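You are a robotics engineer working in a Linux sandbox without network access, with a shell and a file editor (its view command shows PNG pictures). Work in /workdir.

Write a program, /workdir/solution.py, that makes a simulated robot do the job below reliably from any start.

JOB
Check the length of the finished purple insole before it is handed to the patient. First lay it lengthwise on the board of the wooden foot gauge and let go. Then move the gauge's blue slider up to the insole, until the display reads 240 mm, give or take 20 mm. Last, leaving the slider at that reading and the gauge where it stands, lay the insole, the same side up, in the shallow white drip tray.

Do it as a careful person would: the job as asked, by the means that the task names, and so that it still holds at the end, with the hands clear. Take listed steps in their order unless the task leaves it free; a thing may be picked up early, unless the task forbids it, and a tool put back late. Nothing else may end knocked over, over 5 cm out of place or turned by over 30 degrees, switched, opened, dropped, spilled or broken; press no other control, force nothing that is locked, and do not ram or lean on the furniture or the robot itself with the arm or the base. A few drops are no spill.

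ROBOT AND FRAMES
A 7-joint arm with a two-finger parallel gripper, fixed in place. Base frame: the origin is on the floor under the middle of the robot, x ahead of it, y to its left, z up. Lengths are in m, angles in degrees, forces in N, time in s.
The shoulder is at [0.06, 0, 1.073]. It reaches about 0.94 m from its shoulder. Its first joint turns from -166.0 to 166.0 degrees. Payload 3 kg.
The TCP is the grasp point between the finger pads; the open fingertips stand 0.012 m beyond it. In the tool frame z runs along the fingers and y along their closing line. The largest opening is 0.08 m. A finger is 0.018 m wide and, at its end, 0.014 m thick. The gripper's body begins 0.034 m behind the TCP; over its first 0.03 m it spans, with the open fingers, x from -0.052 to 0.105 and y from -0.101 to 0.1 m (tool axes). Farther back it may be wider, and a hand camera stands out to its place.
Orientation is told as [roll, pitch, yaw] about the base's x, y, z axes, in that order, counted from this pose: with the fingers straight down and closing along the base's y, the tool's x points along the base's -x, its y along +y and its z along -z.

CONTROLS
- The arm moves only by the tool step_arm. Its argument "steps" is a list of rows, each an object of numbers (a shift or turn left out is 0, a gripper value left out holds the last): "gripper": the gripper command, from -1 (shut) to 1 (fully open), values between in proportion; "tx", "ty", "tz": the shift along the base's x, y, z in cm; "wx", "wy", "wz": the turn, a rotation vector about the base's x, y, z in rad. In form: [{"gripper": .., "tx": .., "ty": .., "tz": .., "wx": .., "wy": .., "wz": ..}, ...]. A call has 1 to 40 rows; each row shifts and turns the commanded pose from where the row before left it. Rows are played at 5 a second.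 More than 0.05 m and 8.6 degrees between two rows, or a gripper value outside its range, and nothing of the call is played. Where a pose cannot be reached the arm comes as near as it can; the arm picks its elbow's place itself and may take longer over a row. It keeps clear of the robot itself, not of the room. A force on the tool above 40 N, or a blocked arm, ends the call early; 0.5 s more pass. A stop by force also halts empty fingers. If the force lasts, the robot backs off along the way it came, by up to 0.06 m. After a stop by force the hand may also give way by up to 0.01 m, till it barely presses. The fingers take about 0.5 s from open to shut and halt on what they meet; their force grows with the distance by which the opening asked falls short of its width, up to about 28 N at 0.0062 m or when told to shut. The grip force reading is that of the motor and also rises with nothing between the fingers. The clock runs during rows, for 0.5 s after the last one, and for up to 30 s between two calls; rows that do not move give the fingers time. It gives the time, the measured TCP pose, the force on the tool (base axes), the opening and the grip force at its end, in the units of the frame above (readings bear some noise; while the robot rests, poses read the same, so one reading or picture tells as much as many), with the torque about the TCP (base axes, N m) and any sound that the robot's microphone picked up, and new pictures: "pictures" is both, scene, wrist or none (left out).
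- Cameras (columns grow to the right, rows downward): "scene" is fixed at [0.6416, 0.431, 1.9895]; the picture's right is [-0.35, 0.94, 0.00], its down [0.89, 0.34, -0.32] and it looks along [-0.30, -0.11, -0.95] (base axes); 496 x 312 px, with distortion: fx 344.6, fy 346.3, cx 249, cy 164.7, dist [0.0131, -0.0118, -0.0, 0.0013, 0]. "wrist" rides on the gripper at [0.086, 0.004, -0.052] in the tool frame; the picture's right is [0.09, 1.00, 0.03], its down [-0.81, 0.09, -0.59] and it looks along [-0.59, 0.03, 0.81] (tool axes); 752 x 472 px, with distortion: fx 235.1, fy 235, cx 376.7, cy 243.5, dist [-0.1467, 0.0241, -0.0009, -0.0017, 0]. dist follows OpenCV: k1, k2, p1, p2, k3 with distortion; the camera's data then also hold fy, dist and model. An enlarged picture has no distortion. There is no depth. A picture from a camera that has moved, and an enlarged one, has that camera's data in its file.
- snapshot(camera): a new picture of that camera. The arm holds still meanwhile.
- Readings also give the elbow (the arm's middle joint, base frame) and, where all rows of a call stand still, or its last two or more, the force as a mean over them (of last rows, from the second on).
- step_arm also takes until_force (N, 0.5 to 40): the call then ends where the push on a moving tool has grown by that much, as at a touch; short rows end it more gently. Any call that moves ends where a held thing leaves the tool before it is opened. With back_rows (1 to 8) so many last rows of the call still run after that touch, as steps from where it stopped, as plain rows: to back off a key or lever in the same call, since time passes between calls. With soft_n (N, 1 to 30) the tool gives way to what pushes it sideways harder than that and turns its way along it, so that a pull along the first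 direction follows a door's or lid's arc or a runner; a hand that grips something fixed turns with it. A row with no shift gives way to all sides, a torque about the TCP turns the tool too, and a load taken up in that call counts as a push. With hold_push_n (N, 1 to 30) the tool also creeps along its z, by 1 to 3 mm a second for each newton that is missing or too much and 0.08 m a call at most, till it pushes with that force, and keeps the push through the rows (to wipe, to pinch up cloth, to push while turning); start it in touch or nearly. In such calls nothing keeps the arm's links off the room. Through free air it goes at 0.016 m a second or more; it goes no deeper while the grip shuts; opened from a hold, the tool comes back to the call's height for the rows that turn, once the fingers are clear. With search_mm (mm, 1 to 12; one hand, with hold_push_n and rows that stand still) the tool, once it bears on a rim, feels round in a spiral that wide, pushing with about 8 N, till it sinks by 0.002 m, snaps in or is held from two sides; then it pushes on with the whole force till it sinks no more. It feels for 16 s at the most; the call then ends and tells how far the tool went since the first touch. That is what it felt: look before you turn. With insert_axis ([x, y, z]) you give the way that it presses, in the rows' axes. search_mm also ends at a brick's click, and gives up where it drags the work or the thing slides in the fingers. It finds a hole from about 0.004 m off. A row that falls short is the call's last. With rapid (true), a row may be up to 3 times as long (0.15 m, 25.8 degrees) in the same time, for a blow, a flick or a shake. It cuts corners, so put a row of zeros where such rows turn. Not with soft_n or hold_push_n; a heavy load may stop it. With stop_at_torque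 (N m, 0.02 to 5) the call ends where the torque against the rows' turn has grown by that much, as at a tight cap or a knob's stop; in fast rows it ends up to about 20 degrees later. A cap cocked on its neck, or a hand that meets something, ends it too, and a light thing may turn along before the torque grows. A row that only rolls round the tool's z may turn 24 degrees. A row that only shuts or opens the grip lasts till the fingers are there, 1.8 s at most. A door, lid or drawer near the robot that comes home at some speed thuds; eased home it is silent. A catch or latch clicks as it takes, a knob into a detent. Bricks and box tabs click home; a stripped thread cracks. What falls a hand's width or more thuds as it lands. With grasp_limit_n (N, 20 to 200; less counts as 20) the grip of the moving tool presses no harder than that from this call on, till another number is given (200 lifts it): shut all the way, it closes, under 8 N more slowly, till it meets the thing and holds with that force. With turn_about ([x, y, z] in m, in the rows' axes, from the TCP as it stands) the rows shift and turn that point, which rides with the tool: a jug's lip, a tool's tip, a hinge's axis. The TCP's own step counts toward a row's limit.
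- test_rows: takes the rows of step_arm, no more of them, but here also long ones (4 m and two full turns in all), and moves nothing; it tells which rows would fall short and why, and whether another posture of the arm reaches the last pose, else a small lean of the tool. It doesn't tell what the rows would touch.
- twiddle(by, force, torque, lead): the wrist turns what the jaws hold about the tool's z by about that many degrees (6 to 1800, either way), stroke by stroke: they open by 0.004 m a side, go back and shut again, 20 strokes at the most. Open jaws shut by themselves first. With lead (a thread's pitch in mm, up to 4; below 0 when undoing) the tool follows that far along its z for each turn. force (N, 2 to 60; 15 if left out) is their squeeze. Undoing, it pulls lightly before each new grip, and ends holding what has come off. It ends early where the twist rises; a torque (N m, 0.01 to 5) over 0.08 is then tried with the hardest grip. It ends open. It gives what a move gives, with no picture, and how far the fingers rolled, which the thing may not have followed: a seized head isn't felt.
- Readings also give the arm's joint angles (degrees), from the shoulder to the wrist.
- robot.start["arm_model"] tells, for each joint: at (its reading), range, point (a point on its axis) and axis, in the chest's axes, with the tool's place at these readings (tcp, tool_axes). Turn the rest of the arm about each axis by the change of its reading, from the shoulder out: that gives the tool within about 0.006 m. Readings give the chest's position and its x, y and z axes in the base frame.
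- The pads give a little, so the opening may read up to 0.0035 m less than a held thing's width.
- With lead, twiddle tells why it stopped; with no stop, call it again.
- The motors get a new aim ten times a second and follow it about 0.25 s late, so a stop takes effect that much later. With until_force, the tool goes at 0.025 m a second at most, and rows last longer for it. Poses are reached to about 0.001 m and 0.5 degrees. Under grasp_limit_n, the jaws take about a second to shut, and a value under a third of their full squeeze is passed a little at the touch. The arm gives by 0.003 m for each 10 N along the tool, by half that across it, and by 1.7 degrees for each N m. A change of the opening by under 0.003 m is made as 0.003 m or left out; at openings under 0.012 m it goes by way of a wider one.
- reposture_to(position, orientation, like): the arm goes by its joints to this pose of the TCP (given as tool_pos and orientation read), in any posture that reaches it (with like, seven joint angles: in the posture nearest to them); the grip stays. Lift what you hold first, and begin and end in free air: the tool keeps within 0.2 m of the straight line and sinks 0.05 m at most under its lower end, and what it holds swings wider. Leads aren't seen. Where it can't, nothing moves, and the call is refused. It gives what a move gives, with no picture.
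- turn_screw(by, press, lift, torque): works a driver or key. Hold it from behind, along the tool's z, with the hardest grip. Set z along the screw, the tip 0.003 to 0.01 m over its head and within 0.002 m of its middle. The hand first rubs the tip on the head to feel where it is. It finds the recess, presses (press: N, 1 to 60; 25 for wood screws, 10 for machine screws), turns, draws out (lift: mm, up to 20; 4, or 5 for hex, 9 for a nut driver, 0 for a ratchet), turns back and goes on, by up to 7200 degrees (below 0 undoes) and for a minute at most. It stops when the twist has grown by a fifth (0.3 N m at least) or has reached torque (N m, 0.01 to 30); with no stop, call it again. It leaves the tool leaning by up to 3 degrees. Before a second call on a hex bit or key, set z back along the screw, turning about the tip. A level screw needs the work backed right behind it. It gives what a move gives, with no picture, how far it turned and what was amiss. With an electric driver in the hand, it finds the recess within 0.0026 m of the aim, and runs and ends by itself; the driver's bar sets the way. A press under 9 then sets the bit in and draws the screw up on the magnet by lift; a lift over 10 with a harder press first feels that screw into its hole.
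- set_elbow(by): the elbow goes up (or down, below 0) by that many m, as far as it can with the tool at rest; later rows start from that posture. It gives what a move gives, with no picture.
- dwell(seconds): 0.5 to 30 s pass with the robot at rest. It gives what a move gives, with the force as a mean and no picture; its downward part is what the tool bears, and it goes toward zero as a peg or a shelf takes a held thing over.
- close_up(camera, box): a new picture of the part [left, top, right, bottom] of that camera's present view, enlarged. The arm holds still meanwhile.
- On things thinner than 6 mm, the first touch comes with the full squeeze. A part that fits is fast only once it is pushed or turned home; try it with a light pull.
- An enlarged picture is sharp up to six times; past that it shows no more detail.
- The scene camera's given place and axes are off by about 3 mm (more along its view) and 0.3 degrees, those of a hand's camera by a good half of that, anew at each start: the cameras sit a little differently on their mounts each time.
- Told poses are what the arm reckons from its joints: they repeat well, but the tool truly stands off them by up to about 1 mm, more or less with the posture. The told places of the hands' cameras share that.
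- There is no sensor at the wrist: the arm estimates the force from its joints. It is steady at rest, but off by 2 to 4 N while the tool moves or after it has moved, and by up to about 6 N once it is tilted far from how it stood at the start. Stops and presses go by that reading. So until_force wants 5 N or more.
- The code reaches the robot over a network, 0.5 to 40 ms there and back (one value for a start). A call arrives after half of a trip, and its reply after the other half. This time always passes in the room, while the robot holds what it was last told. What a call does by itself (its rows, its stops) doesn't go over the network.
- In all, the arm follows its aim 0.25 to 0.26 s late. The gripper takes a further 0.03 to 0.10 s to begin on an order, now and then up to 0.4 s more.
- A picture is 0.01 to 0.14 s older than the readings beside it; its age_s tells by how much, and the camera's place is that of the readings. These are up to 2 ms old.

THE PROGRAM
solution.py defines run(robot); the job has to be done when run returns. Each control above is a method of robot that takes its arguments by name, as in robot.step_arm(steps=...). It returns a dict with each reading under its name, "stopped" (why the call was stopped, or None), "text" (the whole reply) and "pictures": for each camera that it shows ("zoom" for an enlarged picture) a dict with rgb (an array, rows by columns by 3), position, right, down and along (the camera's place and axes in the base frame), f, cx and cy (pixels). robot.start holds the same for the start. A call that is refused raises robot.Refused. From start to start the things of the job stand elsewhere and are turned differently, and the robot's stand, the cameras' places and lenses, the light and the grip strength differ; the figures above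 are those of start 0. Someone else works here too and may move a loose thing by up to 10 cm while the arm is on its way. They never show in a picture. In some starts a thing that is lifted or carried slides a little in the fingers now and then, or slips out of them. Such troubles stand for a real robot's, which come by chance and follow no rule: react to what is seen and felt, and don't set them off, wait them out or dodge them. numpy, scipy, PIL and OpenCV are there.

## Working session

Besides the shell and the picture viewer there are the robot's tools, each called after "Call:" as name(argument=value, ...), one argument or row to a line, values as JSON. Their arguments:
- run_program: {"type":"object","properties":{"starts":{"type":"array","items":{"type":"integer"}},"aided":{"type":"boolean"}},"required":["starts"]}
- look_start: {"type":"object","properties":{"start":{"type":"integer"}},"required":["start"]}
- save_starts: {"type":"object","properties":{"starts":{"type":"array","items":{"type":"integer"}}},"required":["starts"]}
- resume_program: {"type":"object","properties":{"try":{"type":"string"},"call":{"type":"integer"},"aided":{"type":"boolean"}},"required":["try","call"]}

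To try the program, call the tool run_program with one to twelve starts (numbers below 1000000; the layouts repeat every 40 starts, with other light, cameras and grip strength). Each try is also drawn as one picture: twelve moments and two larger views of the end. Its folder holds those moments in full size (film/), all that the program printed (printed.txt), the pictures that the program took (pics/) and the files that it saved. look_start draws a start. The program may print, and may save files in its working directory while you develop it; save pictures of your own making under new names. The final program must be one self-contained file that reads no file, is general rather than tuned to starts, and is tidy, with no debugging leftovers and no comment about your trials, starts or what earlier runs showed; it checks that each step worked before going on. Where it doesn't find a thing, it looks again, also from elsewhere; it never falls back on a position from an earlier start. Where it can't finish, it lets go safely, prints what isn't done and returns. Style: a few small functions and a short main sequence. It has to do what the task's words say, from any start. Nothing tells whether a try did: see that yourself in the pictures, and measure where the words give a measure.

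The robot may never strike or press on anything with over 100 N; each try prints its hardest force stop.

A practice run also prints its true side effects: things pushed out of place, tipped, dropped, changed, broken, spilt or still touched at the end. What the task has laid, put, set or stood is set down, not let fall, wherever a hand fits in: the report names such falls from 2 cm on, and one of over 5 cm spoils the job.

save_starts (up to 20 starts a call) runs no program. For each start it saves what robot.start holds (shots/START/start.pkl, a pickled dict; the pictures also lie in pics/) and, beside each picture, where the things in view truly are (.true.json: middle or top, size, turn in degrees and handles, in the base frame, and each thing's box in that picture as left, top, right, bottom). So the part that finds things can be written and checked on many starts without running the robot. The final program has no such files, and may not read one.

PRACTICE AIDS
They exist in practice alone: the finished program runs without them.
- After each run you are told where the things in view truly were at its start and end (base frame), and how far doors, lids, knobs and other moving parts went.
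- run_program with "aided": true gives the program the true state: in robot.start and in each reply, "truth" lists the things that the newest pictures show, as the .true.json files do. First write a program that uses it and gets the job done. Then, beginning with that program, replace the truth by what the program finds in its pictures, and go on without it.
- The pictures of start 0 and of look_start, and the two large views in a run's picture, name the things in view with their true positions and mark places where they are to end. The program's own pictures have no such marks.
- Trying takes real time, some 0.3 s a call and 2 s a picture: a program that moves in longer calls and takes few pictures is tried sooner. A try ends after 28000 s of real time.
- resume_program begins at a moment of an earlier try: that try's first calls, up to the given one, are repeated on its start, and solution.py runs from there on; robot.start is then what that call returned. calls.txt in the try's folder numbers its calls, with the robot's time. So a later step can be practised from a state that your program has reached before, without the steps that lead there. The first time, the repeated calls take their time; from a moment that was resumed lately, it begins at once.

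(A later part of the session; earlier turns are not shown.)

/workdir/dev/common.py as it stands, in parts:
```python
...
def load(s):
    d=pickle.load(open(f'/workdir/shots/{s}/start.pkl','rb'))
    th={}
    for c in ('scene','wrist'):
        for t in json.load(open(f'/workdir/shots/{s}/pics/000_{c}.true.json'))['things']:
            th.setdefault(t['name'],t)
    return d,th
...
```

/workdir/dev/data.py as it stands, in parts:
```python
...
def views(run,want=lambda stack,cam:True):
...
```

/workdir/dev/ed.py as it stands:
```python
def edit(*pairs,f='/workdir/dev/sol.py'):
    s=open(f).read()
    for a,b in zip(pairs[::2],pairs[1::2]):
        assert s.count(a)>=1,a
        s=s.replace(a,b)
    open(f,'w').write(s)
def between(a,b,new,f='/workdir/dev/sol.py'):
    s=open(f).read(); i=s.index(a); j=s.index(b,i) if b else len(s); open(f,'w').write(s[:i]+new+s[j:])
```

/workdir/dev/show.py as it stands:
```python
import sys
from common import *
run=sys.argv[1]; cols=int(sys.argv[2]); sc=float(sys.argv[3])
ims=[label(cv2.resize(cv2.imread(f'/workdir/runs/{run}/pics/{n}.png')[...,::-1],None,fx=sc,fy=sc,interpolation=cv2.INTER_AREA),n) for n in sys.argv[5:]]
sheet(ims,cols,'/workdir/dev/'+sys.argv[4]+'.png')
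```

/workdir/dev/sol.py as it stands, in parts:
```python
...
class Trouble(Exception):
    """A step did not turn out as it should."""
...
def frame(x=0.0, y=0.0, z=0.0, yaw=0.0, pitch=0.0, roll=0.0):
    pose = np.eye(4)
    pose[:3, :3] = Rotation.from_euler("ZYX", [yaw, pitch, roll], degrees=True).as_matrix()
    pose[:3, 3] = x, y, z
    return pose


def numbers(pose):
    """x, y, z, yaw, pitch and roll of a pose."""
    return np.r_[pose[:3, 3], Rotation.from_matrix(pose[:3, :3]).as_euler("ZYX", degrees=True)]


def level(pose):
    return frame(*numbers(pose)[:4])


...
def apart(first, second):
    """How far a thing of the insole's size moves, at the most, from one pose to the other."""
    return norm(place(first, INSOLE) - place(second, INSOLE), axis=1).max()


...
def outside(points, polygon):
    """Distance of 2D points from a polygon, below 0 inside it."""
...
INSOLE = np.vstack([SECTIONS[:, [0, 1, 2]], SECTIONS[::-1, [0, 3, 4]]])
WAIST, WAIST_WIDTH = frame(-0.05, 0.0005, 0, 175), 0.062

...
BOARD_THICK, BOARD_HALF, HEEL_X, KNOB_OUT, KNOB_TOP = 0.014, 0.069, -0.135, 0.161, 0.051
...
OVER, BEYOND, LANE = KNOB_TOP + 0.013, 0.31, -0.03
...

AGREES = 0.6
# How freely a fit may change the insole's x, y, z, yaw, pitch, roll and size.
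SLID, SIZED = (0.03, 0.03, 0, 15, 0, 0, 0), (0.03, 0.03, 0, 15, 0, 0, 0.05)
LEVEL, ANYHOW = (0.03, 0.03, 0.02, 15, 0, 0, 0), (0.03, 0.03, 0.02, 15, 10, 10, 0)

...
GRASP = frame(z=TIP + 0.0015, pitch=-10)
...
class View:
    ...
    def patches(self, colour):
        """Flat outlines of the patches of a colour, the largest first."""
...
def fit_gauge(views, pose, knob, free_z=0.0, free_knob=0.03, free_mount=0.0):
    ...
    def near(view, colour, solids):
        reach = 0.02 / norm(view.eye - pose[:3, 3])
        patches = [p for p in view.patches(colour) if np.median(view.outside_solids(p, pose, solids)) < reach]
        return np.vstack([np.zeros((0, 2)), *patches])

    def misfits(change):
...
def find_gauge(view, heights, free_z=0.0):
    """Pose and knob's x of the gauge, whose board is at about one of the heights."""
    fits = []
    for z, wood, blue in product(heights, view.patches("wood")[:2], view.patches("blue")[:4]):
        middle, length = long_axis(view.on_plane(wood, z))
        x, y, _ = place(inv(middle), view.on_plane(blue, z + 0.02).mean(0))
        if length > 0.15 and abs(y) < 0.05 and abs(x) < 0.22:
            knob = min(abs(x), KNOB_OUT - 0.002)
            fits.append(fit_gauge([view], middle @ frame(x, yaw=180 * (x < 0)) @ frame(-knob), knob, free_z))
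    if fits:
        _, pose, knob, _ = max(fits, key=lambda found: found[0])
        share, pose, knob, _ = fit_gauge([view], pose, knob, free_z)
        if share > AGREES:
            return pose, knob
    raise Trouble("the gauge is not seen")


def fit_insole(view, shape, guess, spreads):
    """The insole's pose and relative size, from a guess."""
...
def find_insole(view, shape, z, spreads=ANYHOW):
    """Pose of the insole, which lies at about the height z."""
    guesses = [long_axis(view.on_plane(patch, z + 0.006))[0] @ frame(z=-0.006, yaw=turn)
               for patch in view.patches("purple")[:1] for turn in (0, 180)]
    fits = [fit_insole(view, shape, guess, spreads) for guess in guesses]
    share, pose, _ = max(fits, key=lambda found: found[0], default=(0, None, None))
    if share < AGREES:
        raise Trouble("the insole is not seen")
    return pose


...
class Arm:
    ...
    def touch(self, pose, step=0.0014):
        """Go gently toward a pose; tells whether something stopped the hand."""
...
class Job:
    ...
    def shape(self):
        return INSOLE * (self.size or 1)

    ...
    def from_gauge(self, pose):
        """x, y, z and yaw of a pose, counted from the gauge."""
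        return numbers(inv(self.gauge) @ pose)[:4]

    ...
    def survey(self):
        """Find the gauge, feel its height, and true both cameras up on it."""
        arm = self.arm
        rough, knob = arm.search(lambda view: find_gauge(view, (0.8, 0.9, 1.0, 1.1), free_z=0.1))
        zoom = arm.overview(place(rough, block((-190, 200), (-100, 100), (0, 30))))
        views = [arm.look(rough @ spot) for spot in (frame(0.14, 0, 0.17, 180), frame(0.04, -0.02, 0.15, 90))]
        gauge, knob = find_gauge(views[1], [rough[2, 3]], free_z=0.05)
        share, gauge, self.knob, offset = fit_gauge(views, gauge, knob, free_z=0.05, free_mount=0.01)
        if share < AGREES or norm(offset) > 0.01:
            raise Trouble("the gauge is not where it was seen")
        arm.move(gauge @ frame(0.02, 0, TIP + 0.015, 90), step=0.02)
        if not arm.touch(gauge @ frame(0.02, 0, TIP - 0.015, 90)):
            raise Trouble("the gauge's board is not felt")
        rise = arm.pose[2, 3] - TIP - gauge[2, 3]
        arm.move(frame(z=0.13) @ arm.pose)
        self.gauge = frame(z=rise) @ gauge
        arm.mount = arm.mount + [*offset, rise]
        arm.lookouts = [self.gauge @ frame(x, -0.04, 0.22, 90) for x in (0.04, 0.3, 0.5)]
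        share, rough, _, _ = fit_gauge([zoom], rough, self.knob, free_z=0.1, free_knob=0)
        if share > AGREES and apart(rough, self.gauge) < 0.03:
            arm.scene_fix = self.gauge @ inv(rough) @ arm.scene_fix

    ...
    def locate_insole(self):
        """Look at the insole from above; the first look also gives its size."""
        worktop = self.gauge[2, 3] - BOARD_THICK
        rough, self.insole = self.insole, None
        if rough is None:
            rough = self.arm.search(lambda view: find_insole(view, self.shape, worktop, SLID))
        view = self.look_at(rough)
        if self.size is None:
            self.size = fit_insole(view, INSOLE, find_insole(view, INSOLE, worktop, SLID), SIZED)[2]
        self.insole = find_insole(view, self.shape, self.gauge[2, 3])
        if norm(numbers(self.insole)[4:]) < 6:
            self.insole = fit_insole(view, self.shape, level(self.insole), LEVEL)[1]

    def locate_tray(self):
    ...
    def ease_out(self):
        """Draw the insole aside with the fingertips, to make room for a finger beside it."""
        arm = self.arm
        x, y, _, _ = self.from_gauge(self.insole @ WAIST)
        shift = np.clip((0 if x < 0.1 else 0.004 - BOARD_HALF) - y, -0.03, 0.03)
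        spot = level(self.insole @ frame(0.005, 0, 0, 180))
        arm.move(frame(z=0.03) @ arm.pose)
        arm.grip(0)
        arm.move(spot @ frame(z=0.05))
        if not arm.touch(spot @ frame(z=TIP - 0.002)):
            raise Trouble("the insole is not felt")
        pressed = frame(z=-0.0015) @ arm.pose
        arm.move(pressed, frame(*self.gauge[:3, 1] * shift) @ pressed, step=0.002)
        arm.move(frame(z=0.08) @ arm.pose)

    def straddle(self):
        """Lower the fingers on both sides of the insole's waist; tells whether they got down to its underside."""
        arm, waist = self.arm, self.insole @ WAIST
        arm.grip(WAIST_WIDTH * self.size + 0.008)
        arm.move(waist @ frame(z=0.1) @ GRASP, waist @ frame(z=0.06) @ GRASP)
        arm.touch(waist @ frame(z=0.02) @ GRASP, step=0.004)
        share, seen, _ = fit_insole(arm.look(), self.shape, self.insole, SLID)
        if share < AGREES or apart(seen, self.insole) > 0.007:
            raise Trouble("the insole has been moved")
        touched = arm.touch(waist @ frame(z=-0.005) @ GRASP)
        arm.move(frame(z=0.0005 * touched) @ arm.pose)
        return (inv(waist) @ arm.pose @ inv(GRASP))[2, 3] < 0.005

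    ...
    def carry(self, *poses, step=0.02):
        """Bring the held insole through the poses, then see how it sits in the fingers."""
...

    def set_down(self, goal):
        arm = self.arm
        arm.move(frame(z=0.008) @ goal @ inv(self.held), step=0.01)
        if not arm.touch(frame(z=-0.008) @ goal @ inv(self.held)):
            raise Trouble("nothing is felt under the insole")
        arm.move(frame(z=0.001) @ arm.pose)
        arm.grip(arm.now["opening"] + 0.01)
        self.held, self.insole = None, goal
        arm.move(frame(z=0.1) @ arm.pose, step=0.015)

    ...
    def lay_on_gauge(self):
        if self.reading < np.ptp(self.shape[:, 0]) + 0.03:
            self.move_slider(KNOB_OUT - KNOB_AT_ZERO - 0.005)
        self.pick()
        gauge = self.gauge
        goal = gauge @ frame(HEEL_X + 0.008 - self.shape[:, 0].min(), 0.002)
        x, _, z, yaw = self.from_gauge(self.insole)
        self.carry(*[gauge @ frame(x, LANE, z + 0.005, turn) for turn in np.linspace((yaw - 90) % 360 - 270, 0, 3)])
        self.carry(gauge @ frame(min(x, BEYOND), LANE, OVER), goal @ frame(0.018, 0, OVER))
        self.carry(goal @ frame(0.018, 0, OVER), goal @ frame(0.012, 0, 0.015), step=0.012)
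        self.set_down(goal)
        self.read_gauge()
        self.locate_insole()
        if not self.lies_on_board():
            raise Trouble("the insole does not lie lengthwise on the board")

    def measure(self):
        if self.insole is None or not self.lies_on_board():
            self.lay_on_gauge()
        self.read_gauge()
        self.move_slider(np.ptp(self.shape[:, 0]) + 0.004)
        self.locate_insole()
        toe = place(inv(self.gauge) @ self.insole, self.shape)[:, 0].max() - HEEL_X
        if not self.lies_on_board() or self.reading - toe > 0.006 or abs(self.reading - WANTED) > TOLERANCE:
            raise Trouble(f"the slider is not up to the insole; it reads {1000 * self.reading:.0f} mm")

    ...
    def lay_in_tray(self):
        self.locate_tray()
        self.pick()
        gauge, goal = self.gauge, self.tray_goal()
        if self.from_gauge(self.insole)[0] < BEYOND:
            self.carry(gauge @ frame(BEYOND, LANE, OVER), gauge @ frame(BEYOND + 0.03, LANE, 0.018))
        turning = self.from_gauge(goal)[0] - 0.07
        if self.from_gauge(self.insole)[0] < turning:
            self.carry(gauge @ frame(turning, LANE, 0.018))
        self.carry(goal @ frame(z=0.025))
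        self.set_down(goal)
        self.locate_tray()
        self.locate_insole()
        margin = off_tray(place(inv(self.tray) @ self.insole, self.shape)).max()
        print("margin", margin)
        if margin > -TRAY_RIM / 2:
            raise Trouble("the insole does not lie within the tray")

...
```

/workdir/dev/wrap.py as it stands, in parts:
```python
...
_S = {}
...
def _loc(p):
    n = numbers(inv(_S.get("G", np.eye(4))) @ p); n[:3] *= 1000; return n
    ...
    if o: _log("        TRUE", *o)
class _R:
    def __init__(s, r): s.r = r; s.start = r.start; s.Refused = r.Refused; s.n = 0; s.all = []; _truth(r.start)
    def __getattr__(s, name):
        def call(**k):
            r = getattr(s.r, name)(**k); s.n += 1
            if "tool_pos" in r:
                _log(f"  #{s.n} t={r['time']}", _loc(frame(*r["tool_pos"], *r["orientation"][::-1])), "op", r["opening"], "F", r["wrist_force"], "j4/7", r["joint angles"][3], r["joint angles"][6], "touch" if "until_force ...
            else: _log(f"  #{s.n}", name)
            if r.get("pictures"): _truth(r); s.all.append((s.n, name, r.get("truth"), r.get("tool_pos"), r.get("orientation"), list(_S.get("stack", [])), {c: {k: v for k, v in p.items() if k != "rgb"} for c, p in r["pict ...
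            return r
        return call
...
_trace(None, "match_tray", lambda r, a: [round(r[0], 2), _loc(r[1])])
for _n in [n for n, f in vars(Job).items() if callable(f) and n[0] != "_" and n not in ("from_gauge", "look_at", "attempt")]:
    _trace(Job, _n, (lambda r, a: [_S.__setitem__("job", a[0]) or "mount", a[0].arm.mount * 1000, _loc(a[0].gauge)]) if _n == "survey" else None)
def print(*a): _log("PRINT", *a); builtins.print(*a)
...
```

View /workdir/dev/a.png

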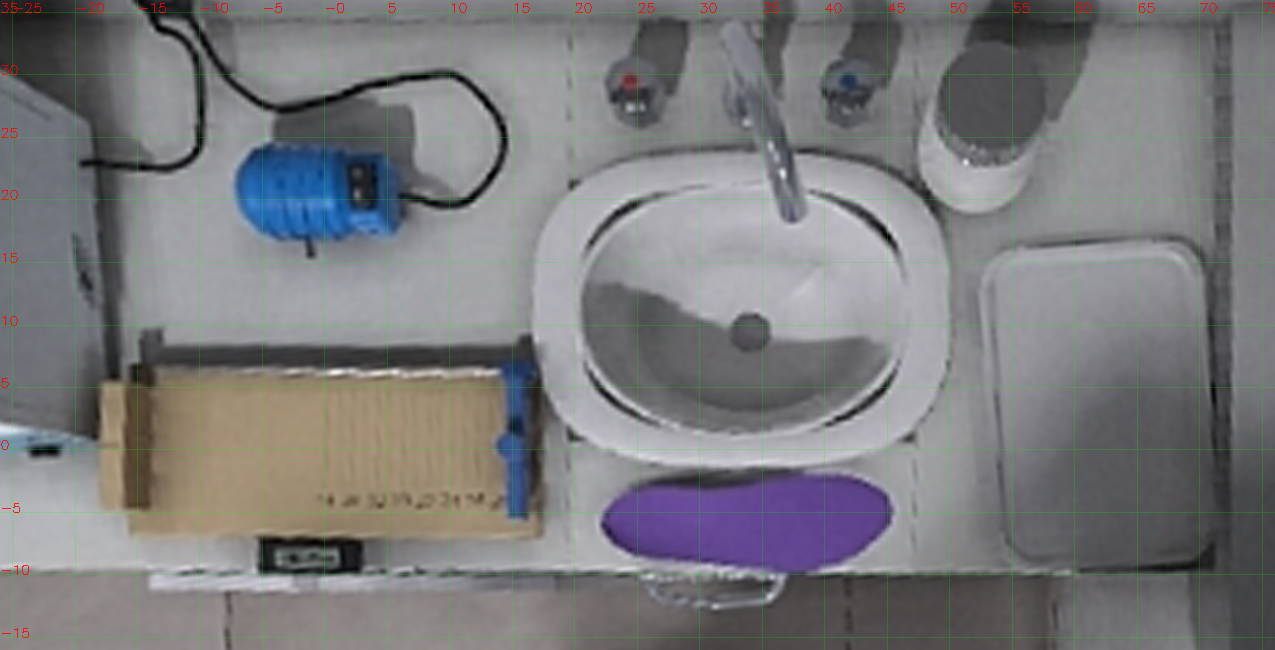

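```bash
cd /workdir/dev && cat > t9.py <<'E'
from data import *
import sys,collections
R=collections.defaultdict(list)
def err(P,Q): return numbers(inv(P)@Q)*[1000,1000,1000,1,1,1]
for d in sorted(glob.glob(f'/workdir/runs/{sys.argv[1]}_*')):
    r=d.split('/')[-1]
    for v in views(r,lambda s,c:c=='wrist' and s[-1] in('carry','straddle','locate_insole')):
        I=v.T.get('finished insole')
        if not I or I['tilt']>1: continue
        P=frame(*I['centre'][:2],I['centre'][2]-.0087,I['yaw']); k=v.stack[-1]
        for name,sp in {'carry':dict(any=ANYHOW,tight=(.005,.001,.002,2,2,1,0),noroll=(.02,.005,.01,10,10,0,0)),'straddle':dict(level=LEVEL,any=ANYHOW),'locate_insole':dict(level=LEVEL,any=ANYHOW)}[k].items():
            sh,Q,_=fit_insole(v,INSOLE*float(sys.argv[2]),P@frame(.001,.001,.001,.5),sp); R[k,name].append(np.r_[err(P,Q),sh*100])
for k,E in R.items(): E=np.array(E); print(k,len(E),'mean',E.mean(0),'std',E.std(0),'max',abs(E).max(0)[:6],E[:,6].min().round())
E
python t9.py 009 0.994
```

```text
('locate_insole', 'level') 61 mean [-0.3 -0.2 -0.   0.   0.   0.  97.7] std [0.7 0.7 0.7 0.4 0.  0.  0.9] max [1.6 1.6 2.  0.7 0.  0. ] 95.0
('locate_insole', 'any') 61 mean [-0.1 -0.7  0.9  0.1  0.1 -1.  98.2] std [0.7 0.8 1.  0.5 0.6 0.7 0.6] max [1.4 2.5 3.2 1.7 2.5 2.5] 96.0
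('straddle', 'level') 34 mean [-0.1 -0.8  0.1  0.1  0.   0.  94.1] std [1.5 0.5 0.4 0.3 0.  0.  1.2] max [3.4 1.9 0.8 0.7 0.  0. ] 90.0
('straddle', 'any') 34 mean [ 0.3 -0.9  0.2  0.1  0.1  0.2 95.1] std [0.9 0.5 0.3 0.3 0.2 0.5 1.3] max [2.3 2.1 0.8 0.6 0.6 1.2] 91.0
('carry', 'any') 66 mean [ 0.3 -0.9  0.1  0.2  0.1 -0.1 91.6] std [1.1 0.5 0.4 0.3 0.2 0.6 2.4] max [3.5 2.1 1.  1.1 0.6 1.5] 84.0
('carry', 'tight') 66 mean [ 0.3 -0.9  0.1  0.2  0.1 -0.1 91.6] std [1.1 0.5 0.4 0.3 0.2 0.6 2.4] max [3.5 2.  1.  1.  0.6 1.4] 84.0
('carry', 'noroll') 66 mean [ 0.3 -0.9  0.1  0.2  0.1 -0.  91.3] std [1.1 0.5 0.4 0.3 0.2 0.  2.4] max [3.5 1.8 1.  1.  0.6 0. ] 84.0
```

```bash
cd /workdir/dev && python - <<'E'
from ed import *
edit('''        return np.vstack([np.zeros((0, 2)), *patches])
''','''        points = np.vstack([np.zeros((0, 2)), *patches])
        for insole in view.patches("purple")[:1]:
            points = points[outside(points, insole) > reach / 3]
        return points
''',
"AGREES = 0.6\n","# The share of an outline that has to agree with a fitted shape.\nGAUGE_AGREES, INSOLE_AGREES = 0.5, 0.7\n",
"        if share > AGREES:\n            return pose, knob","        if share > GAUGE_AGREES:\n            return pose, knob",
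"share < AGREES or norm(offset)","share < GAUGE_AGREES or norm(offset)","share > AGREES and","share > GAUGE_AGREES and",
"share < AGREES","share < INSOLE_AGREES",
"self.insole, SLID)\n        if share < INSOLE_AGREES or apart(seen, self.insole) > 0.007","self.insole, ANYHOW)\n        if share < INSOLE_AGREES or apart(seen, self.insole) > 0.015",
"np.ptp(self.shape[:, 0]) + 0.004)","np.ptp(self.shape[:, 0]) + 0.006)",
'''        x, y, _, _ = self.from_gauge(self.insole @ WAIST)
        shift = np.clip((0 if x < 0.1 else 0.004 - BOARD_HALF) - y, -0.03, 0.03)
''','''        x, y = self.from_gauge(self.insole)[0], self.from_gauge(self.insole @ WAIST)[1]
        shift = np.array([-x, -y, 0] if x < self.knob else [max(BEYOND - x, 0), 0.004 - BOARD_HALF - y, 0])
        shift *= 0.04 / max(norm(shift), 0.04)
''',"self.gauge[:3, 1] * shift","self.gauge[:3, :3] @ shift")
edit('''(r["stopped"] or "")[:70]''','''(r["stopped"] or "")[:400 if "limit" in (r["stopped"] or "") else 50]''',
'''            r = getattr(s.r, name)(**k); s.n += 1
''','''            drop = _maybe_drop(s, name, k)
            r = getattr(s.r, name)(**k); s.n += 1
            if drop: r = dict(r, stopped="TEST DROP")
''','''class _R:''','''_DROPS = {}
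def _maybe_drop(s, name, k):
    todo = _DROPS.get(tuple(s.start["tool_pos"])); j = _S.get("job")
    if not todo or name != "step_arm" or not j or j.held is None or todo[0][0] not in _S["stack"] or _S["stack"][-2:] == ["pick", "carry"]: return False
    P = j.arm.pose; _, idx, val = todo[0]; a = _loc(P @ j.held)[idx]
    for i, row in enumerate(k["steps"]):
        P = P.copy(); P[:3, 3] += [row.get(c, 0) / 100 for c in ("tx", "ty", "tz")]
        P[:3, :3] = Rotation.from_rotvec([row.get(c, 0) for c in ("wx", "wy", "wz")]).as_matrix() @ P[:3, :3]
        b = _loc(P @ j.held)[idx]
        if (a - val) * (b - val) <= 0 and abs(a - b) < 100:
            k["steps"] = k["steps"][:i + 1] + [{"gripper": 1}, {}]; todo.pop(0); return True
        a = b
class _R:''',f='wrap.py')
E
cat > mk.py <<'E'
import sys
from common import load
D=eval(sys.argv[1]) if len(sys.argv)>1 else {}
D={tuple(load(s)[0]['tool_pos']):[({'g':'lay_on_gauge','t':'lay_in_tray'}[a],b,c) for a,b,c in v] for s,v in D.items()}
open('/workdir/solution.py','w').write(open('/workdir/dev/sol.py').read()+open('/workdir/dev/wrap.py').read()+f"_DROPS.update({D})\n")
E
python mk.py "{4:[('g',0,230),('t',0,100)], 8:[('g',3,-95),('g',0,170),('t',0,160)], 10:[('g',0,130),('t',0,490)], 11:[('g',0,195),('t',0,50),('t',3,-35)]}" && cd .. && python -c "import solution"; tail -1 solution.py
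```

```text
_DROPS.update({(0.5149, -0.0435, 1.2633): [('lay_on_gauge', 0, 230), ('lay_in_tray', 0, 100)], (0.5014, 0.0777, 1.1928): [('lay_on_gauge', 3, -95), ('lay_on_gauge', 0, 170), ('lay_in_tray', 0, 160)], (0.4096, 0.2601, 1.2191): [('lay_on_gauge', 0, 130), ('lay_in_tray', 0, 490)], (0.1919, 0.337, 1.2717): [('lay_on_gauge', 0, 195), ('lay_in_tray', 0, 50), ('lay_in_tray', 3, -35)]})
```

Call:
run_program(
  starts=[4,8,10,11],
  aided=true,
)

```text
start 4: the program ran to its end; ended at 229 s after 133 calls; force stops 0; side effects: none; picture: runs/010_start4/film.png
truly, at the start (base frame, m): finished insole middle [0.454, 0.132, 0.939], turned -48.0 degrees; foot gauge board top [0.268, 0.422, 0.944], turned -48.0 degrees; foot gauge slider middle [0.381, 0.308, 0.963], slid to 0.0 (shut 0.0, open 0.13); drip mat top [0.696, -0.002, 0.934], turned -144.0 degrees; drip tray middle [0.696, -0.002, 0.934], turned -144.0 degrees; cotton jar lid middle [0.796, 0.196, 1.061], turned -48.0 degrees; towel dispenser cover middle [0.841, 0.188, 1.403], turned to -0.0 degrees (shut 0.0, open 92.0)
truly, at the end (base frame, m): finished insole middle [0.69, 0.001, 0.943], turned -122.0 degrees; foot gauge board top [0.267, 0.422, 0.944], turned -48.0 degrees; foot gauge slider middle [0.346, 0.345, 0.963], slid to 0.051 (shut 0.0, open 0.13); drip mat top [0.696, -0.002, 0.934], turned -144.0 degrees; drip tray middle [0.696, -0.002, 0.934], turned -144.0 degrees; cotton jar lid middle [0.796, 0.196, 1.061], turned -48.0 degrees; cotton jar middle [0.796, 0.196, 1.002], turned -48.0 degrees; cold tap middle [0.757, 0.298, 0.967], turned to 0.0 degrees (shut 0.0, open 120.0); towel dispenser cover middle [0.841, 0.188, 1.403], turned to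 -0.0 degrees (shut 0.0, open 92.0); hot tap middle [0.645, 0.422, 0.967], turned to 0.0 degrees (shut 0.0, open 120.0)
truly, parts that move: foot gauge slider slides from 0 (shut) to 130 (open) mm: 0 at the start, 0 to 51.1 on the way, 51 at the end; towel dispenser cover turns from 0 (shut) to 92 (open) degrees: -0 at the start, -0 to -0 on the way, -0 at the end; air pump power switch turns from -10 (shut) to 10 (open) degrees: -10 at the start, -10 to -10 on the way, -10 at the end; hot tap turns from 0 (shut) to 120 (open) degrees: 0 at the start, 0 to 0 on the way, 0 at the end; pot autoclave latch turns from 0 (shut) to 90 (open) degrees: 0 at the start, 0 to 0 on the way, 0 at the end; cold tap turns from 0 (shut) to 120 (open) degrees: 0 at the start, 0 to 0 on the way, 0 at the end; pot autoclave lid turns from 0 (shut) to 95 (open) degrees: -0 at the start, -0 to -0 on the way, -0 at the end; pot autoclave start button slides from 0 (shut) to 3 (open) mm: -0 at the start, -0 to -0 on the way, -0 at the end
lay_on_gauge: TEST DROP
lay_in_tray: TEST DROP
margin -0.019441844443829973
Done.

start 8: the program ran to its end; ended at 93 s after 63 calls; force stops 0; side effects: made insole on the floor; made insole was dropped, not set down; picture: runs/010_start8/film.png
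truly, at the start (base frame, m): finished insole middle [0.317, 0.306, 0.934], turned 140.0 degrees; foot gauge board top [0.114, 0.558, 0.94], turned -40.0 degrees; foot gauge slider middle [0.242, 0.461, 0.958], slid to 0.0 (shut 0.0, open 0.13); drip mat top [0.615, 0.204, 0.93], turned 50.0 degrees; drip tray middle [0.615, 0.204, 0.93], turned 50.0 degrees; cotton jar lid middle [0.668, 0.407, 1.056], turned -40.0 degrees; cotton jar middle [0.668, 0.407, 0.997], turned -40.0 degrees; towel dispenser cover middle [0.714, 0.406, 1.398], turned to -0.0 degrees (shut 0.0, open 92.0)
truly, at the end (base frame, m): finished insole middle [0.002, 0.303, 0.004], turned -165.0 degrees; foot gauge board top [0.114, 0.558, 0.94], turned -40.0 degrees; foot gauge slider middle [0.242, 0.461, 0.958], slid to 0.0 (shut 0.0, open 0.13); drip mat top [0.615, 0.204, 0.93], turned 50.0 degrees; foot gauge middle [0.112, 0.541, 0.956], turned -40.0 degrees; pot autoclave start button middle [-0.048, 0.688, 0.966], slid to -0.0 (shut 0.0, open 0.003); air pump power switch middle [0.277, 0.682, 0.988], turned to -10.0 degrees (shut -10.0, open 10.0); air pump middle [0.241, 0.701, 0.962], turned -40.0 degrees
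truly, parts that move: foot gauge slider slides from 0 (shut) to 130 (open) mm: 0 at the start, 0 to 0 on the way, 0 at the end; towel dispenser cover turns from 0 (shut) to 92 (open) degrees: -0 at the start, -0 to -0 on the way, -0 at the end; hot tap turns from 0 (shut) to 120 (open) degrees: 0 at the start, 0 to 0 on the way, 0 at the end; cold tap turns from 0 (shut) to 120 (open) degrees: 0 at the start, 0 to 0 on the way, 0 at the end; air pump power switch turns from -10 (shut) to 10 (open) degrees: -10 at the start, -10 to -10 on the way, -10 at the end; pot autoclave start button slides from 0 (shut) to 3 (open) mm: -0 at the start, -0 to -0 on the way, -0 at the end; drawer unit top drawer slides from 0 (shut) to 280 (open) mm: 0 at the start, 0 to 0 on the way, 0 at the end; pot autoclave lid turns from 0 (shut) to 95 (open) degrees: -0 at the start, -0 to -0 on the way, -0 at the end
lay_on_gauge: TEST DROP
lay_on_gauge: TEST DROP
lay_on_gauge: the insole is not seen
lay_on_gauge: the insole is not seen
lay_on_gauge: the insole is not seen
Not done: lay_on_gauge, measure, lay_in_tray

start 10: the program ran to its end; ended at 189 s after 95 calls; force stops 0; side effects: finished insole was let fall 5 cm into its place; picture: runs/010_start10/film.png
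truly, at the start (base frame, m): finished insole middle [0.349, 0.32, 0.938], turned -42.0 degrees; foot gauge board top [0.134, 0.589, 0.943], turned -42.0 degrees; foot gauge slider middle [0.258, 0.486, 0.961], slid to 0.0 (shut 0.0, open 0.13); drip mat top [0.615, 0.204, 0.933], turned 52.0 degrees; cotton jar lid middle [0.683, 0.419, 1.06], turned -42.0 degrees; drip tray middle [0.615, 0.204, 0.933], turned 52.0 degrees; cotton jar middle [0.683, 0.419, 1.001], turned -42.0 degrees; towel dispenser cover middle [0.728, 0.416, 1.402], turned to -0.0 degrees (shut 0.0, open 92.0); cold tap middle [0.633, 0.517, 0.965], turned to 0.0 degrees (shut 0.0, open 120.0)
truly, at the end (base frame, m): finished insole middle [0.231, 0.564, 0.963], turned 2.0 degrees; foot gauge board top [0.134, 0.589, 0.943], turned -42.0 degrees; foot gauge slider middle [0.258, 0.487, 0.961], slid to -0.0 (shut 0.0, open 0.13); drip mat top [0.615, 0.204, 0.933], turned 52.0 degrees; foot gauge middle [0.131, 0.571, 0.959], turned -42.0 degrees; air pump power switch middle [0.301, 0.706, 0.991], turned to -10.0 degrees (shut -10.0, open 10.0); air pump middle [0.266, 0.727, 0.966], turned -42.0 degrees; air pump cord middle [0.343, 0.768, 0.94]; pot autoclave latch middle [0.123, 0.782, 1.271], turned to 0.0 degrees (shut 0.0, open 90.0); pot autoclave cord middle [0.239, 0.871, 0.982]; hot tap middle [0.509, 0.628, 0.965], turned to 0.0 degrees (shut 0.0, open 120.0); pot autoclave middle [-0.002, 0.88, 1.082], turned -38.0 degrees; pot autoclave lid middle [-0.014, 0.888, 1.246], turned to -0.0 degrees (shut 0.0, open 95.0)
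truly, parts that move: foot gauge slider slides from 0 (shut) to 130 (open) mm: 0 at the start, 0 to 0 on the way, -0 at the end; towel dispenser cover turns from 0 (shut) to 92 (open) degrees: -0 at the start, -0 to -0 on the way, -0 at the end; cold tap turns from 0 (shut) to 120 (open) degrees: 0 at the start, 0 to 0 on the way, 0 at the end; air pump power switch turns from -10 (shut) to 10 (open) degrees: -10 at the start, -10 to -10 on the way, -10 at the end; hot tap turns from 0 (shut) to 120 (open) degrees: 0 at the start, 0 to 0 on the way, 0 at the end; pot autoclave latch turns from 0 (shut) to 90 (open) degrees: 0 at the start, 0 to 0 on the way, 0 at the end; pot autoclave lid turns from 0 (shut) to 95 (open) degrees: -0 at the start, -0 to -0 on the way, -0 at the end; pot autoclave start button slides from 0 (shut) to 3 (open) mm: -0 at the start, -0 to -0 on the way, -0 at the end
lay_on_gauge: TEST DROP
lay_on_gauge: the insole has been moved
lay_on_gauge: the insole has been moved
lay_on_gauge: the insole has been moved
lay_on_gauge: the insole has been moved
Not done: lay_on_gauge, measure, lay_in_tray

start 11: the program ran to its end; ended at 147 s after 104 calls; force stops 0; side effects: made insole tipped; made insole on the floor; made insole was dropped, not set down; picture: runs/010_start11/film.png
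truly, at the start (base frame, m): finished insole middle [0.372, 0.323, 0.942], turned -51.0 degrees; foot gauge board top [0.144, 0.598, 0.948], turned -42.0 degrees; foot gauge slider middle [0.268, 0.495, 0.966], slid to 0.0 (shut 0.0, open 0.13); drip mat top [0.633, 0.226, 0.938], turned 48.0 degrees; foot gauge middle [0.141, 0.58, 0.964], turned -42.0 degrees
truly, at the end (base frame, m): finished insole middle [-0.052, 0.27, 0.006], turned 176.0 degrees; foot gauge board top [0.144, 0.598, 0.948], turned -42.0 degrees; foot gauge slider middle [0.268, 0.496, 0.966], slid to 0.0003 (shut 0.0, open 0.13); drip mat top [0.633, 0.226, 0.938], turned 48.0 degrees; drip tray middle [0.633, 0.226, 0.938], turned 48.0 degrees; cotton jar lid middle [0.693, 0.427, 1.064], turned -42.0 degrees; cotton jar middle [0.693, 0.427, 1.005], turned -42.0 degrees; cold tap middle [0.643, 0.525, 0.97], turned to 0.0 degrees (shut 0.0, open 120.0); towel dispenser cover middle [0.738, 0.424, 1.406], turned to -0.0 degrees (shut 0.0, open 92.0)
truly, parts that move: foot gauge slider slides from 0 (shut) to 130 (open) mm: 0 at the start, 0 to 0.3 on the way, 0.3 at the end; air pump power switch turns from -10 (shut) to 10 (open) degrees: -10 at the start, -10 to -10 on the way, -10 at the end; hot tap turns from 0 (shut) to 120 (open) degrees: 0 at the start, 0 to 0 on the way, 0 at the end; pot autoclave latch turns from 0 (shut) to 90 (open) degrees: 0 at the start, 0 to 0 on the way, 0 at the end; pot autoclave start button slides from 0 (shut) to 3 (open) mm: -0 at the start, -0 to -0 on the way, -0 at the end; cold tap turns from 0 (shut) to 120 (open) degrees: 0 at the start, 0 to 0 on the way, 0 at the end; pot autoclave lid turns from 0 (shut) to 95 (open) degrees: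 -0 at the start, -0 to -0 on the way, -0 at the end; drawer unit top drawer slides from 0 (shut) to 280 (open) mm: 0 at the start, 0 to 0 on the way, 0 at the end
lay_on_gauge: TEST DROP
lay_on_gauge: the insole is not seen
lay_on_gauge: the insole is not seen
lay_on_gauge: the insole is not seen
lay_on_gauge: the insole is not seen
Not done: lay_on_gauge, measure, lay_in_tray
```

```bash
cd /workdir/dev && for s in 4 8 10 11; do echo "--$s"; ./lg 010_start$s | sed 's/ tray .*//; s/ gauge .*//' | awk '/TEST DROP *$/ && /#/{print substr($0,1,60); w=1} w&&/TRUE/{print; w=0}'; done; ./lg 010_start10 | sed 's/ tray .*//; s/ gauge .*//' | sed -n '/PRINT lay_on_gauge: TEST/,$p' | sed -n '8,24p'; ls ../runs/010_start10/pics/*.png | tail -3
```

```text
--4
 #42 t=73.5 [168.1 -20.2 78. 175.6 -9.3 -0.6] op 0.0798 F [-
 TRUE ins [231. -47.6 15.3 -1.2] tilt 14
 #101 t=174.4 [ 67.2 -4.7 78. 174.2 -9.9 -0.3] op 0.0796 F [
 TRUE ins [185.4 -56.1 14.3 3.8] tilt 14
--8
 #24 t=43.1 [315.5 17.9 29.3 85.4 -10. -0.9] op 0.0794 F [-0
 TRUE ins [300.8 -50.8 -8.7 -79.1] tilt 8
 #43 t=73.1 [110.4 -14.4 75.4 174.9 -11.3 -0.8] op 0.0802 F 
 TRUE ins [ 77.8 -267.4 -944.7 -125.1] tilt 0
--10
 #43 t=76.8 [ 67.2 -8.8 76.7 175.1 -10. 1. ] op 0.0797 F [1.
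 TRUE ins [99.6 49.3 18.3 42. ] tilt 14
--11
 #58 t=103.8 [127.1 -15.5 77.3 175.1 -9.9 -0.1] op 0.0797 F 
 TRUE ins [ 73.7 -374.9 -950.7 -142. ] tilt 172
>> locate_insole
 #47 t=85.4 [ 59.4 -30.7 149.2 90.3 0.1 0.1] op 0.04 F [0.6, 0.8, 0.9] 
 #48 t=86.1 [ 59.6 -30.8 149.1 90.5 0.1 0.1] op 0.04 F [0.6, 0.7, 0.8] 
 TRUE ins [99.6 49.3 18.3 42. ] tilt 14
 == fit_insole 0.86 [100.5 48.8 17.5 42.2 -8.4 -11.6] 1.0
>> straddle
 #49 t=87.3 [ 59.5 -30.7 149.1 90.5 0.1 0.1] op 0.07 F [0.6, 0.7, 0.8] 
 #50 t=91.8 [ 46.2 19.2 81.5 -144.8 -0.4 10.4] op 0.07 F [0.1, -0.3, -0.1] 
 #51 t=94.3 [ 55.7 18.1 42.7 -144.6 -0.6 10.7] op 0.07 F [0.6, 1.4, 1.5] touch 
 #52 t=95.0 [ 55.7 18. 42.9 -144.5 -0.6 10.7] op 0.07 F [0.6, 1.4, 1.4] 
 TRUE ins [99.6 49.3 18.3 42. ] tilt 14
 == fit_insole 0.95 [102.4 48.7 19. 42.3 -8.4 -10.5] 1.0
 #53 t=98.6 [ 58.6 16.7 29.7 -144.5 -0.6 10.5] op 0.07 F [-0.5, 0.9, 1.8] touch stopped in row 15
 #54 t=100.0 [ 59.6 16.8 29.3 -144.3 -0.7 10.3] op 0.0699 F [-0.7, 0.1, 1.5] touch stopped in row 5
 #55 t=101.3 [ 59.5 16.7 29.5 -144.7 -0.1 10.3] op 0.0699 F [-0.1, -0.3, 1.0] touch stopped in row 4
 #56 t=102.0 [ 59.4 16.6 29.6 -144.7 -0.4 10.7] op 0.0699 F [0.0, -0.4, 1.3] 
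>> ease_out
../runs/010_start10/pics/110_wrist.png
../runs/010_start10/pics/114_wrist.png
../runs/010_start10/pics/119_wrist.png
```

```bash
cd /workdir/dev && ./lg 010_start10 | sed 's/ tray .*//; s/ gauge .*//; s/ op .* F / /' | sed -n '/#56 t/,$p' | sed -n '2,26p'; python - <<'E'
from data import *
print([(v.n,v.name) for v in views('010_start10',lambda s,c:s[-1] in('locate_insole','straddle'))][-10:-6])
E
python show.py 010_start10 2 1 a 114_wrist 119_wrist
```

```text
>> ease_out
 #57 t=102.7 [ 59.9 16.9 60.1 -144.7 -0.3 10.8] [1.0, 2.6, 0.0] 
 #58 t=105.4 [ 59.6 17. 60. -144.8 -0.3 10.8] [1.5, 1.1, 0.3] 
 #59 t=106.3 [ 104.1 52.1 68.1 -137.6 0. 0.2] [0.2, 0.1, 1.1] 
 #60 t=111.8 [ 104.4 52. 39.2 -137.8 0.3 -0.1] [-0.3, -0.2, 0.6] touch stopped in row 25
 #61 t=113.1 [ 104.5 52.1 39.2 -137.8 0.3 -0.1] [0.4, 0.6, 0.9] touch stopped in row 4
 #62 t=118.0 [ 64.8 45.4 37.3 -137.8 0.3 -0.1] [1.3, -1.5, -0.5] 
 #63 t=119.2 [ 64.8 44.9 116.9 -137.7 0.3 -0.1] [-0.8, 0.2, 0.2] 
>> locate_insole
 #64 t=123.5 [ 41.2 28.8 149.7 89.9 -0.4 -0.1] [-0.6, 0.3, -0.9] 
 #65 t=124.2 [ 41.2 28.7 149.8 90.1 -0.4 -0.1] [-0.1, 0.4, -0.9] 
 TRUE ins [88.8 46.3 11.3 44. ] tilt 6
 == fit_insole 0.98 [89.5 46.6 11.3 43.8 -4.9 0.7] 1.0
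 == fit_insole 0.73 [ 53.7 7.5 22.5 -147.2 55.5 -58.1] 1.0
 == fit_insole 0.85 [91.4 46.8 16.8 45. 0. 0. ] 1.0
>> straddle
 #66 t=125.7 [ 41.2 28.7 149.8 90.1 -0.4 -0.1] [-0.1, 0.4, -1.0] 
 #67 t=130.4 [ 56.1 11.7 91. -140.1 -9.8 0. ] [1.1, -0.8, 0.3] 
 #68 t=132.9 [ 56.4 12. 50.8 -140.2 -9.8 0.1] [1.0, 0.0, 0.5] touch 
 #69 t=133.6 [ 56.4 11.9 51. -140.2 -9.8 0.1] [1.1, 0.0, 0.5] 
 TRUE ins [88.8 46.3 11.3 44. ] tilt 6
 == fit_insole 0.96 [91.2 47.1 11.6 43.8 -5.4 0.3] 1.0
 !! straddle the insole has been moved
 !! pick the insole has been moved
 !! lay_on_gauge the insole has been moved
[(48, '062_wrist'), (52, '067_wrist'), (65, '084_wrist'), (69, '090_wrist')]
```

View /workdir/dev/a.png

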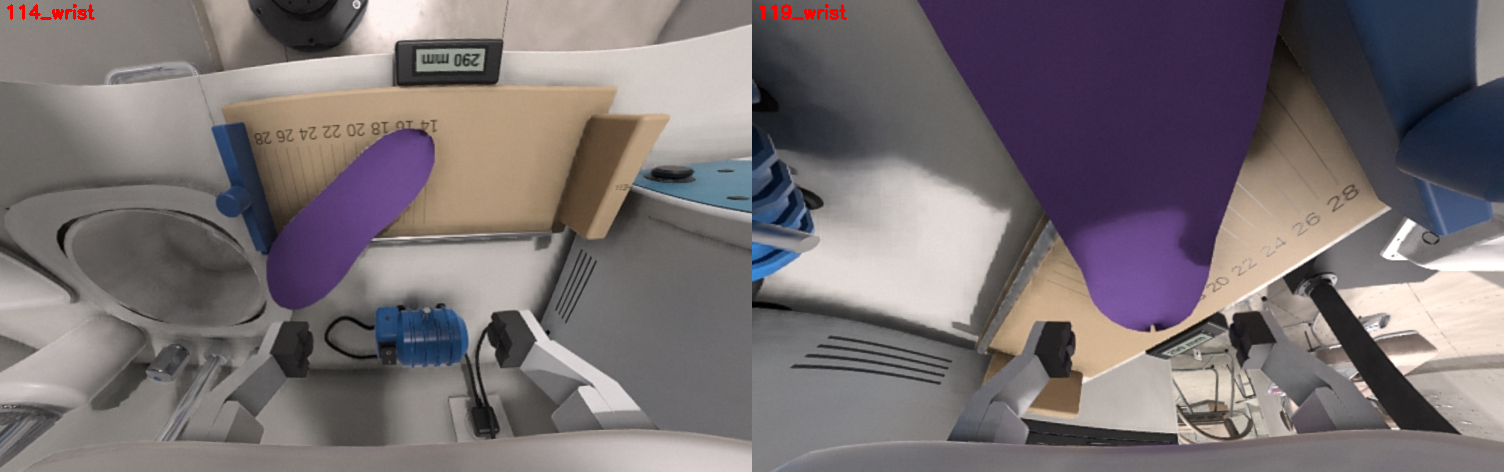

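```bash
cd /workdir/dev && python - <<'E'
from ed import *
edit('''    if share < INSOLE_AGREES:
        raise Trouble("the insole is not seen")
    return pose
''','''    if share < INSOLE_AGREES:
        raise Trouble("the insole is not seen")
    level_share, level_pose, _ = fit_insole(view, shape, level(pose), (*spreads[:4], 0, 0, 0))
    return level_pose if level_share > share - 0.03 else pose
''','''        if norm(numbers(self.insole)[4:]) < 6:
            self.insole = fit_insole(view, self.shape, level(self.insole), LEVEL)[1]
''','',
'''SLID, SIZED = (0.03, 0.03, 0, 15, 0, 0, 0), (0.03, 0.03, 0, 15, 0, 0, 0.05)
LEVEL, ANYHOW = (0.03, 0.03, 0.02, 15, 0, 0, 0), (0.03, 0.03, 0.02, 15, 10, 10, 0)''',
'''SLID = (0.03, 0.03, 0, 15, 0, 0, 0)
SIZED = (0.03, 0.03, 0, 15, 0, 0, 0.05)
ANYHOW = (0.03, 0.03, 0.02, 15, 10, 10, 0)''',
'''            raise Trouble("the insole has been moved")
''','''            raise Trouble("the insole has been moved")
        self.insole, waist = seen, seen @ WAIST
        arm.touch(waist @ frame(z=0.018) @ GRASP, step=0.003)
''',"frame(-0.05, 0.0005, 0, 175)","frame(-0.05, 0.0015, 0, 175)",
"self.carry(gauge @ frame(min(x, BEYOND), LANE, OVER), goal @ frame(0.018, 0, OVER))",
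"self.carry(*self.over_slider()[::-1] * int(x > BEYOND - 0.02), goal @ frame(0.018, 0, OVER), step=0.03)",
"self.carry(gauge @ frame(BEYOND, LANE, OVER), gauge @ frame(BEYOND + 0.03, LANE, 0.018))",
"self.carry(*self.over_slider(), gauge @ frame(BEYOND + 0.03, LANE, 0.018), step=0.03)",
'''    def set_down(''','''    def over_slider(self):
        """The insole's way from the board across the slider."""
        return [self.gauge @ frame(x, y, OVER) for x, y in ((self.knob + 0.02, 0.005), (BEYOND, LANE))]

    def set_down(''')
edit('[{"gripper": 1}, {}]','[{"gripper": 0.72}, {}]','"look_at", "attempt"','"look_at", "attempt", "over_slider"',f='wrap.py')
edit("+f\"_DROPS","+f\"_DROPS",  "open('/workdir/dev/sol.py').read()","open('/workdir/dev/sol.py').read().replace('range(5):\\n            try:','range(5+4*bool(_DROPS)):\\n            try:')",f='mk.py')
E
cat > dr <<'E'
#!/bin/bash
for d in /workdir/runs/$1_*; do echo "--$(basename $d)"; /workdir/dev/lg $(basename $d) | sed 's/ tray .*//; s/ gauge .*//' | awk '/(TEST DROP|left the tool)/ && /#/{sub(/ op .*/,""); printf "%s",$0; w=1} w&&/TRUE/{print; w=0}'; done
E
chmod +x dr; python mk.py "{8:[('g',0,175),('t',0,100),('t',0,490)], 10:[('g',0,145),('t',0,60),('t',0,490)], 11:[('g',0,195),('t',0,20),('t',3,-35)], 13:[('g',0,225),('t',0,125),('t',3,-60)], 14:[('g',0,165),('g',0,30),('t',0,160)], 15:[('g',0,185),('t',0,85),('t',0,430)]}" && cd .. && python -c "import solution"
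```

```text
(no output)
```

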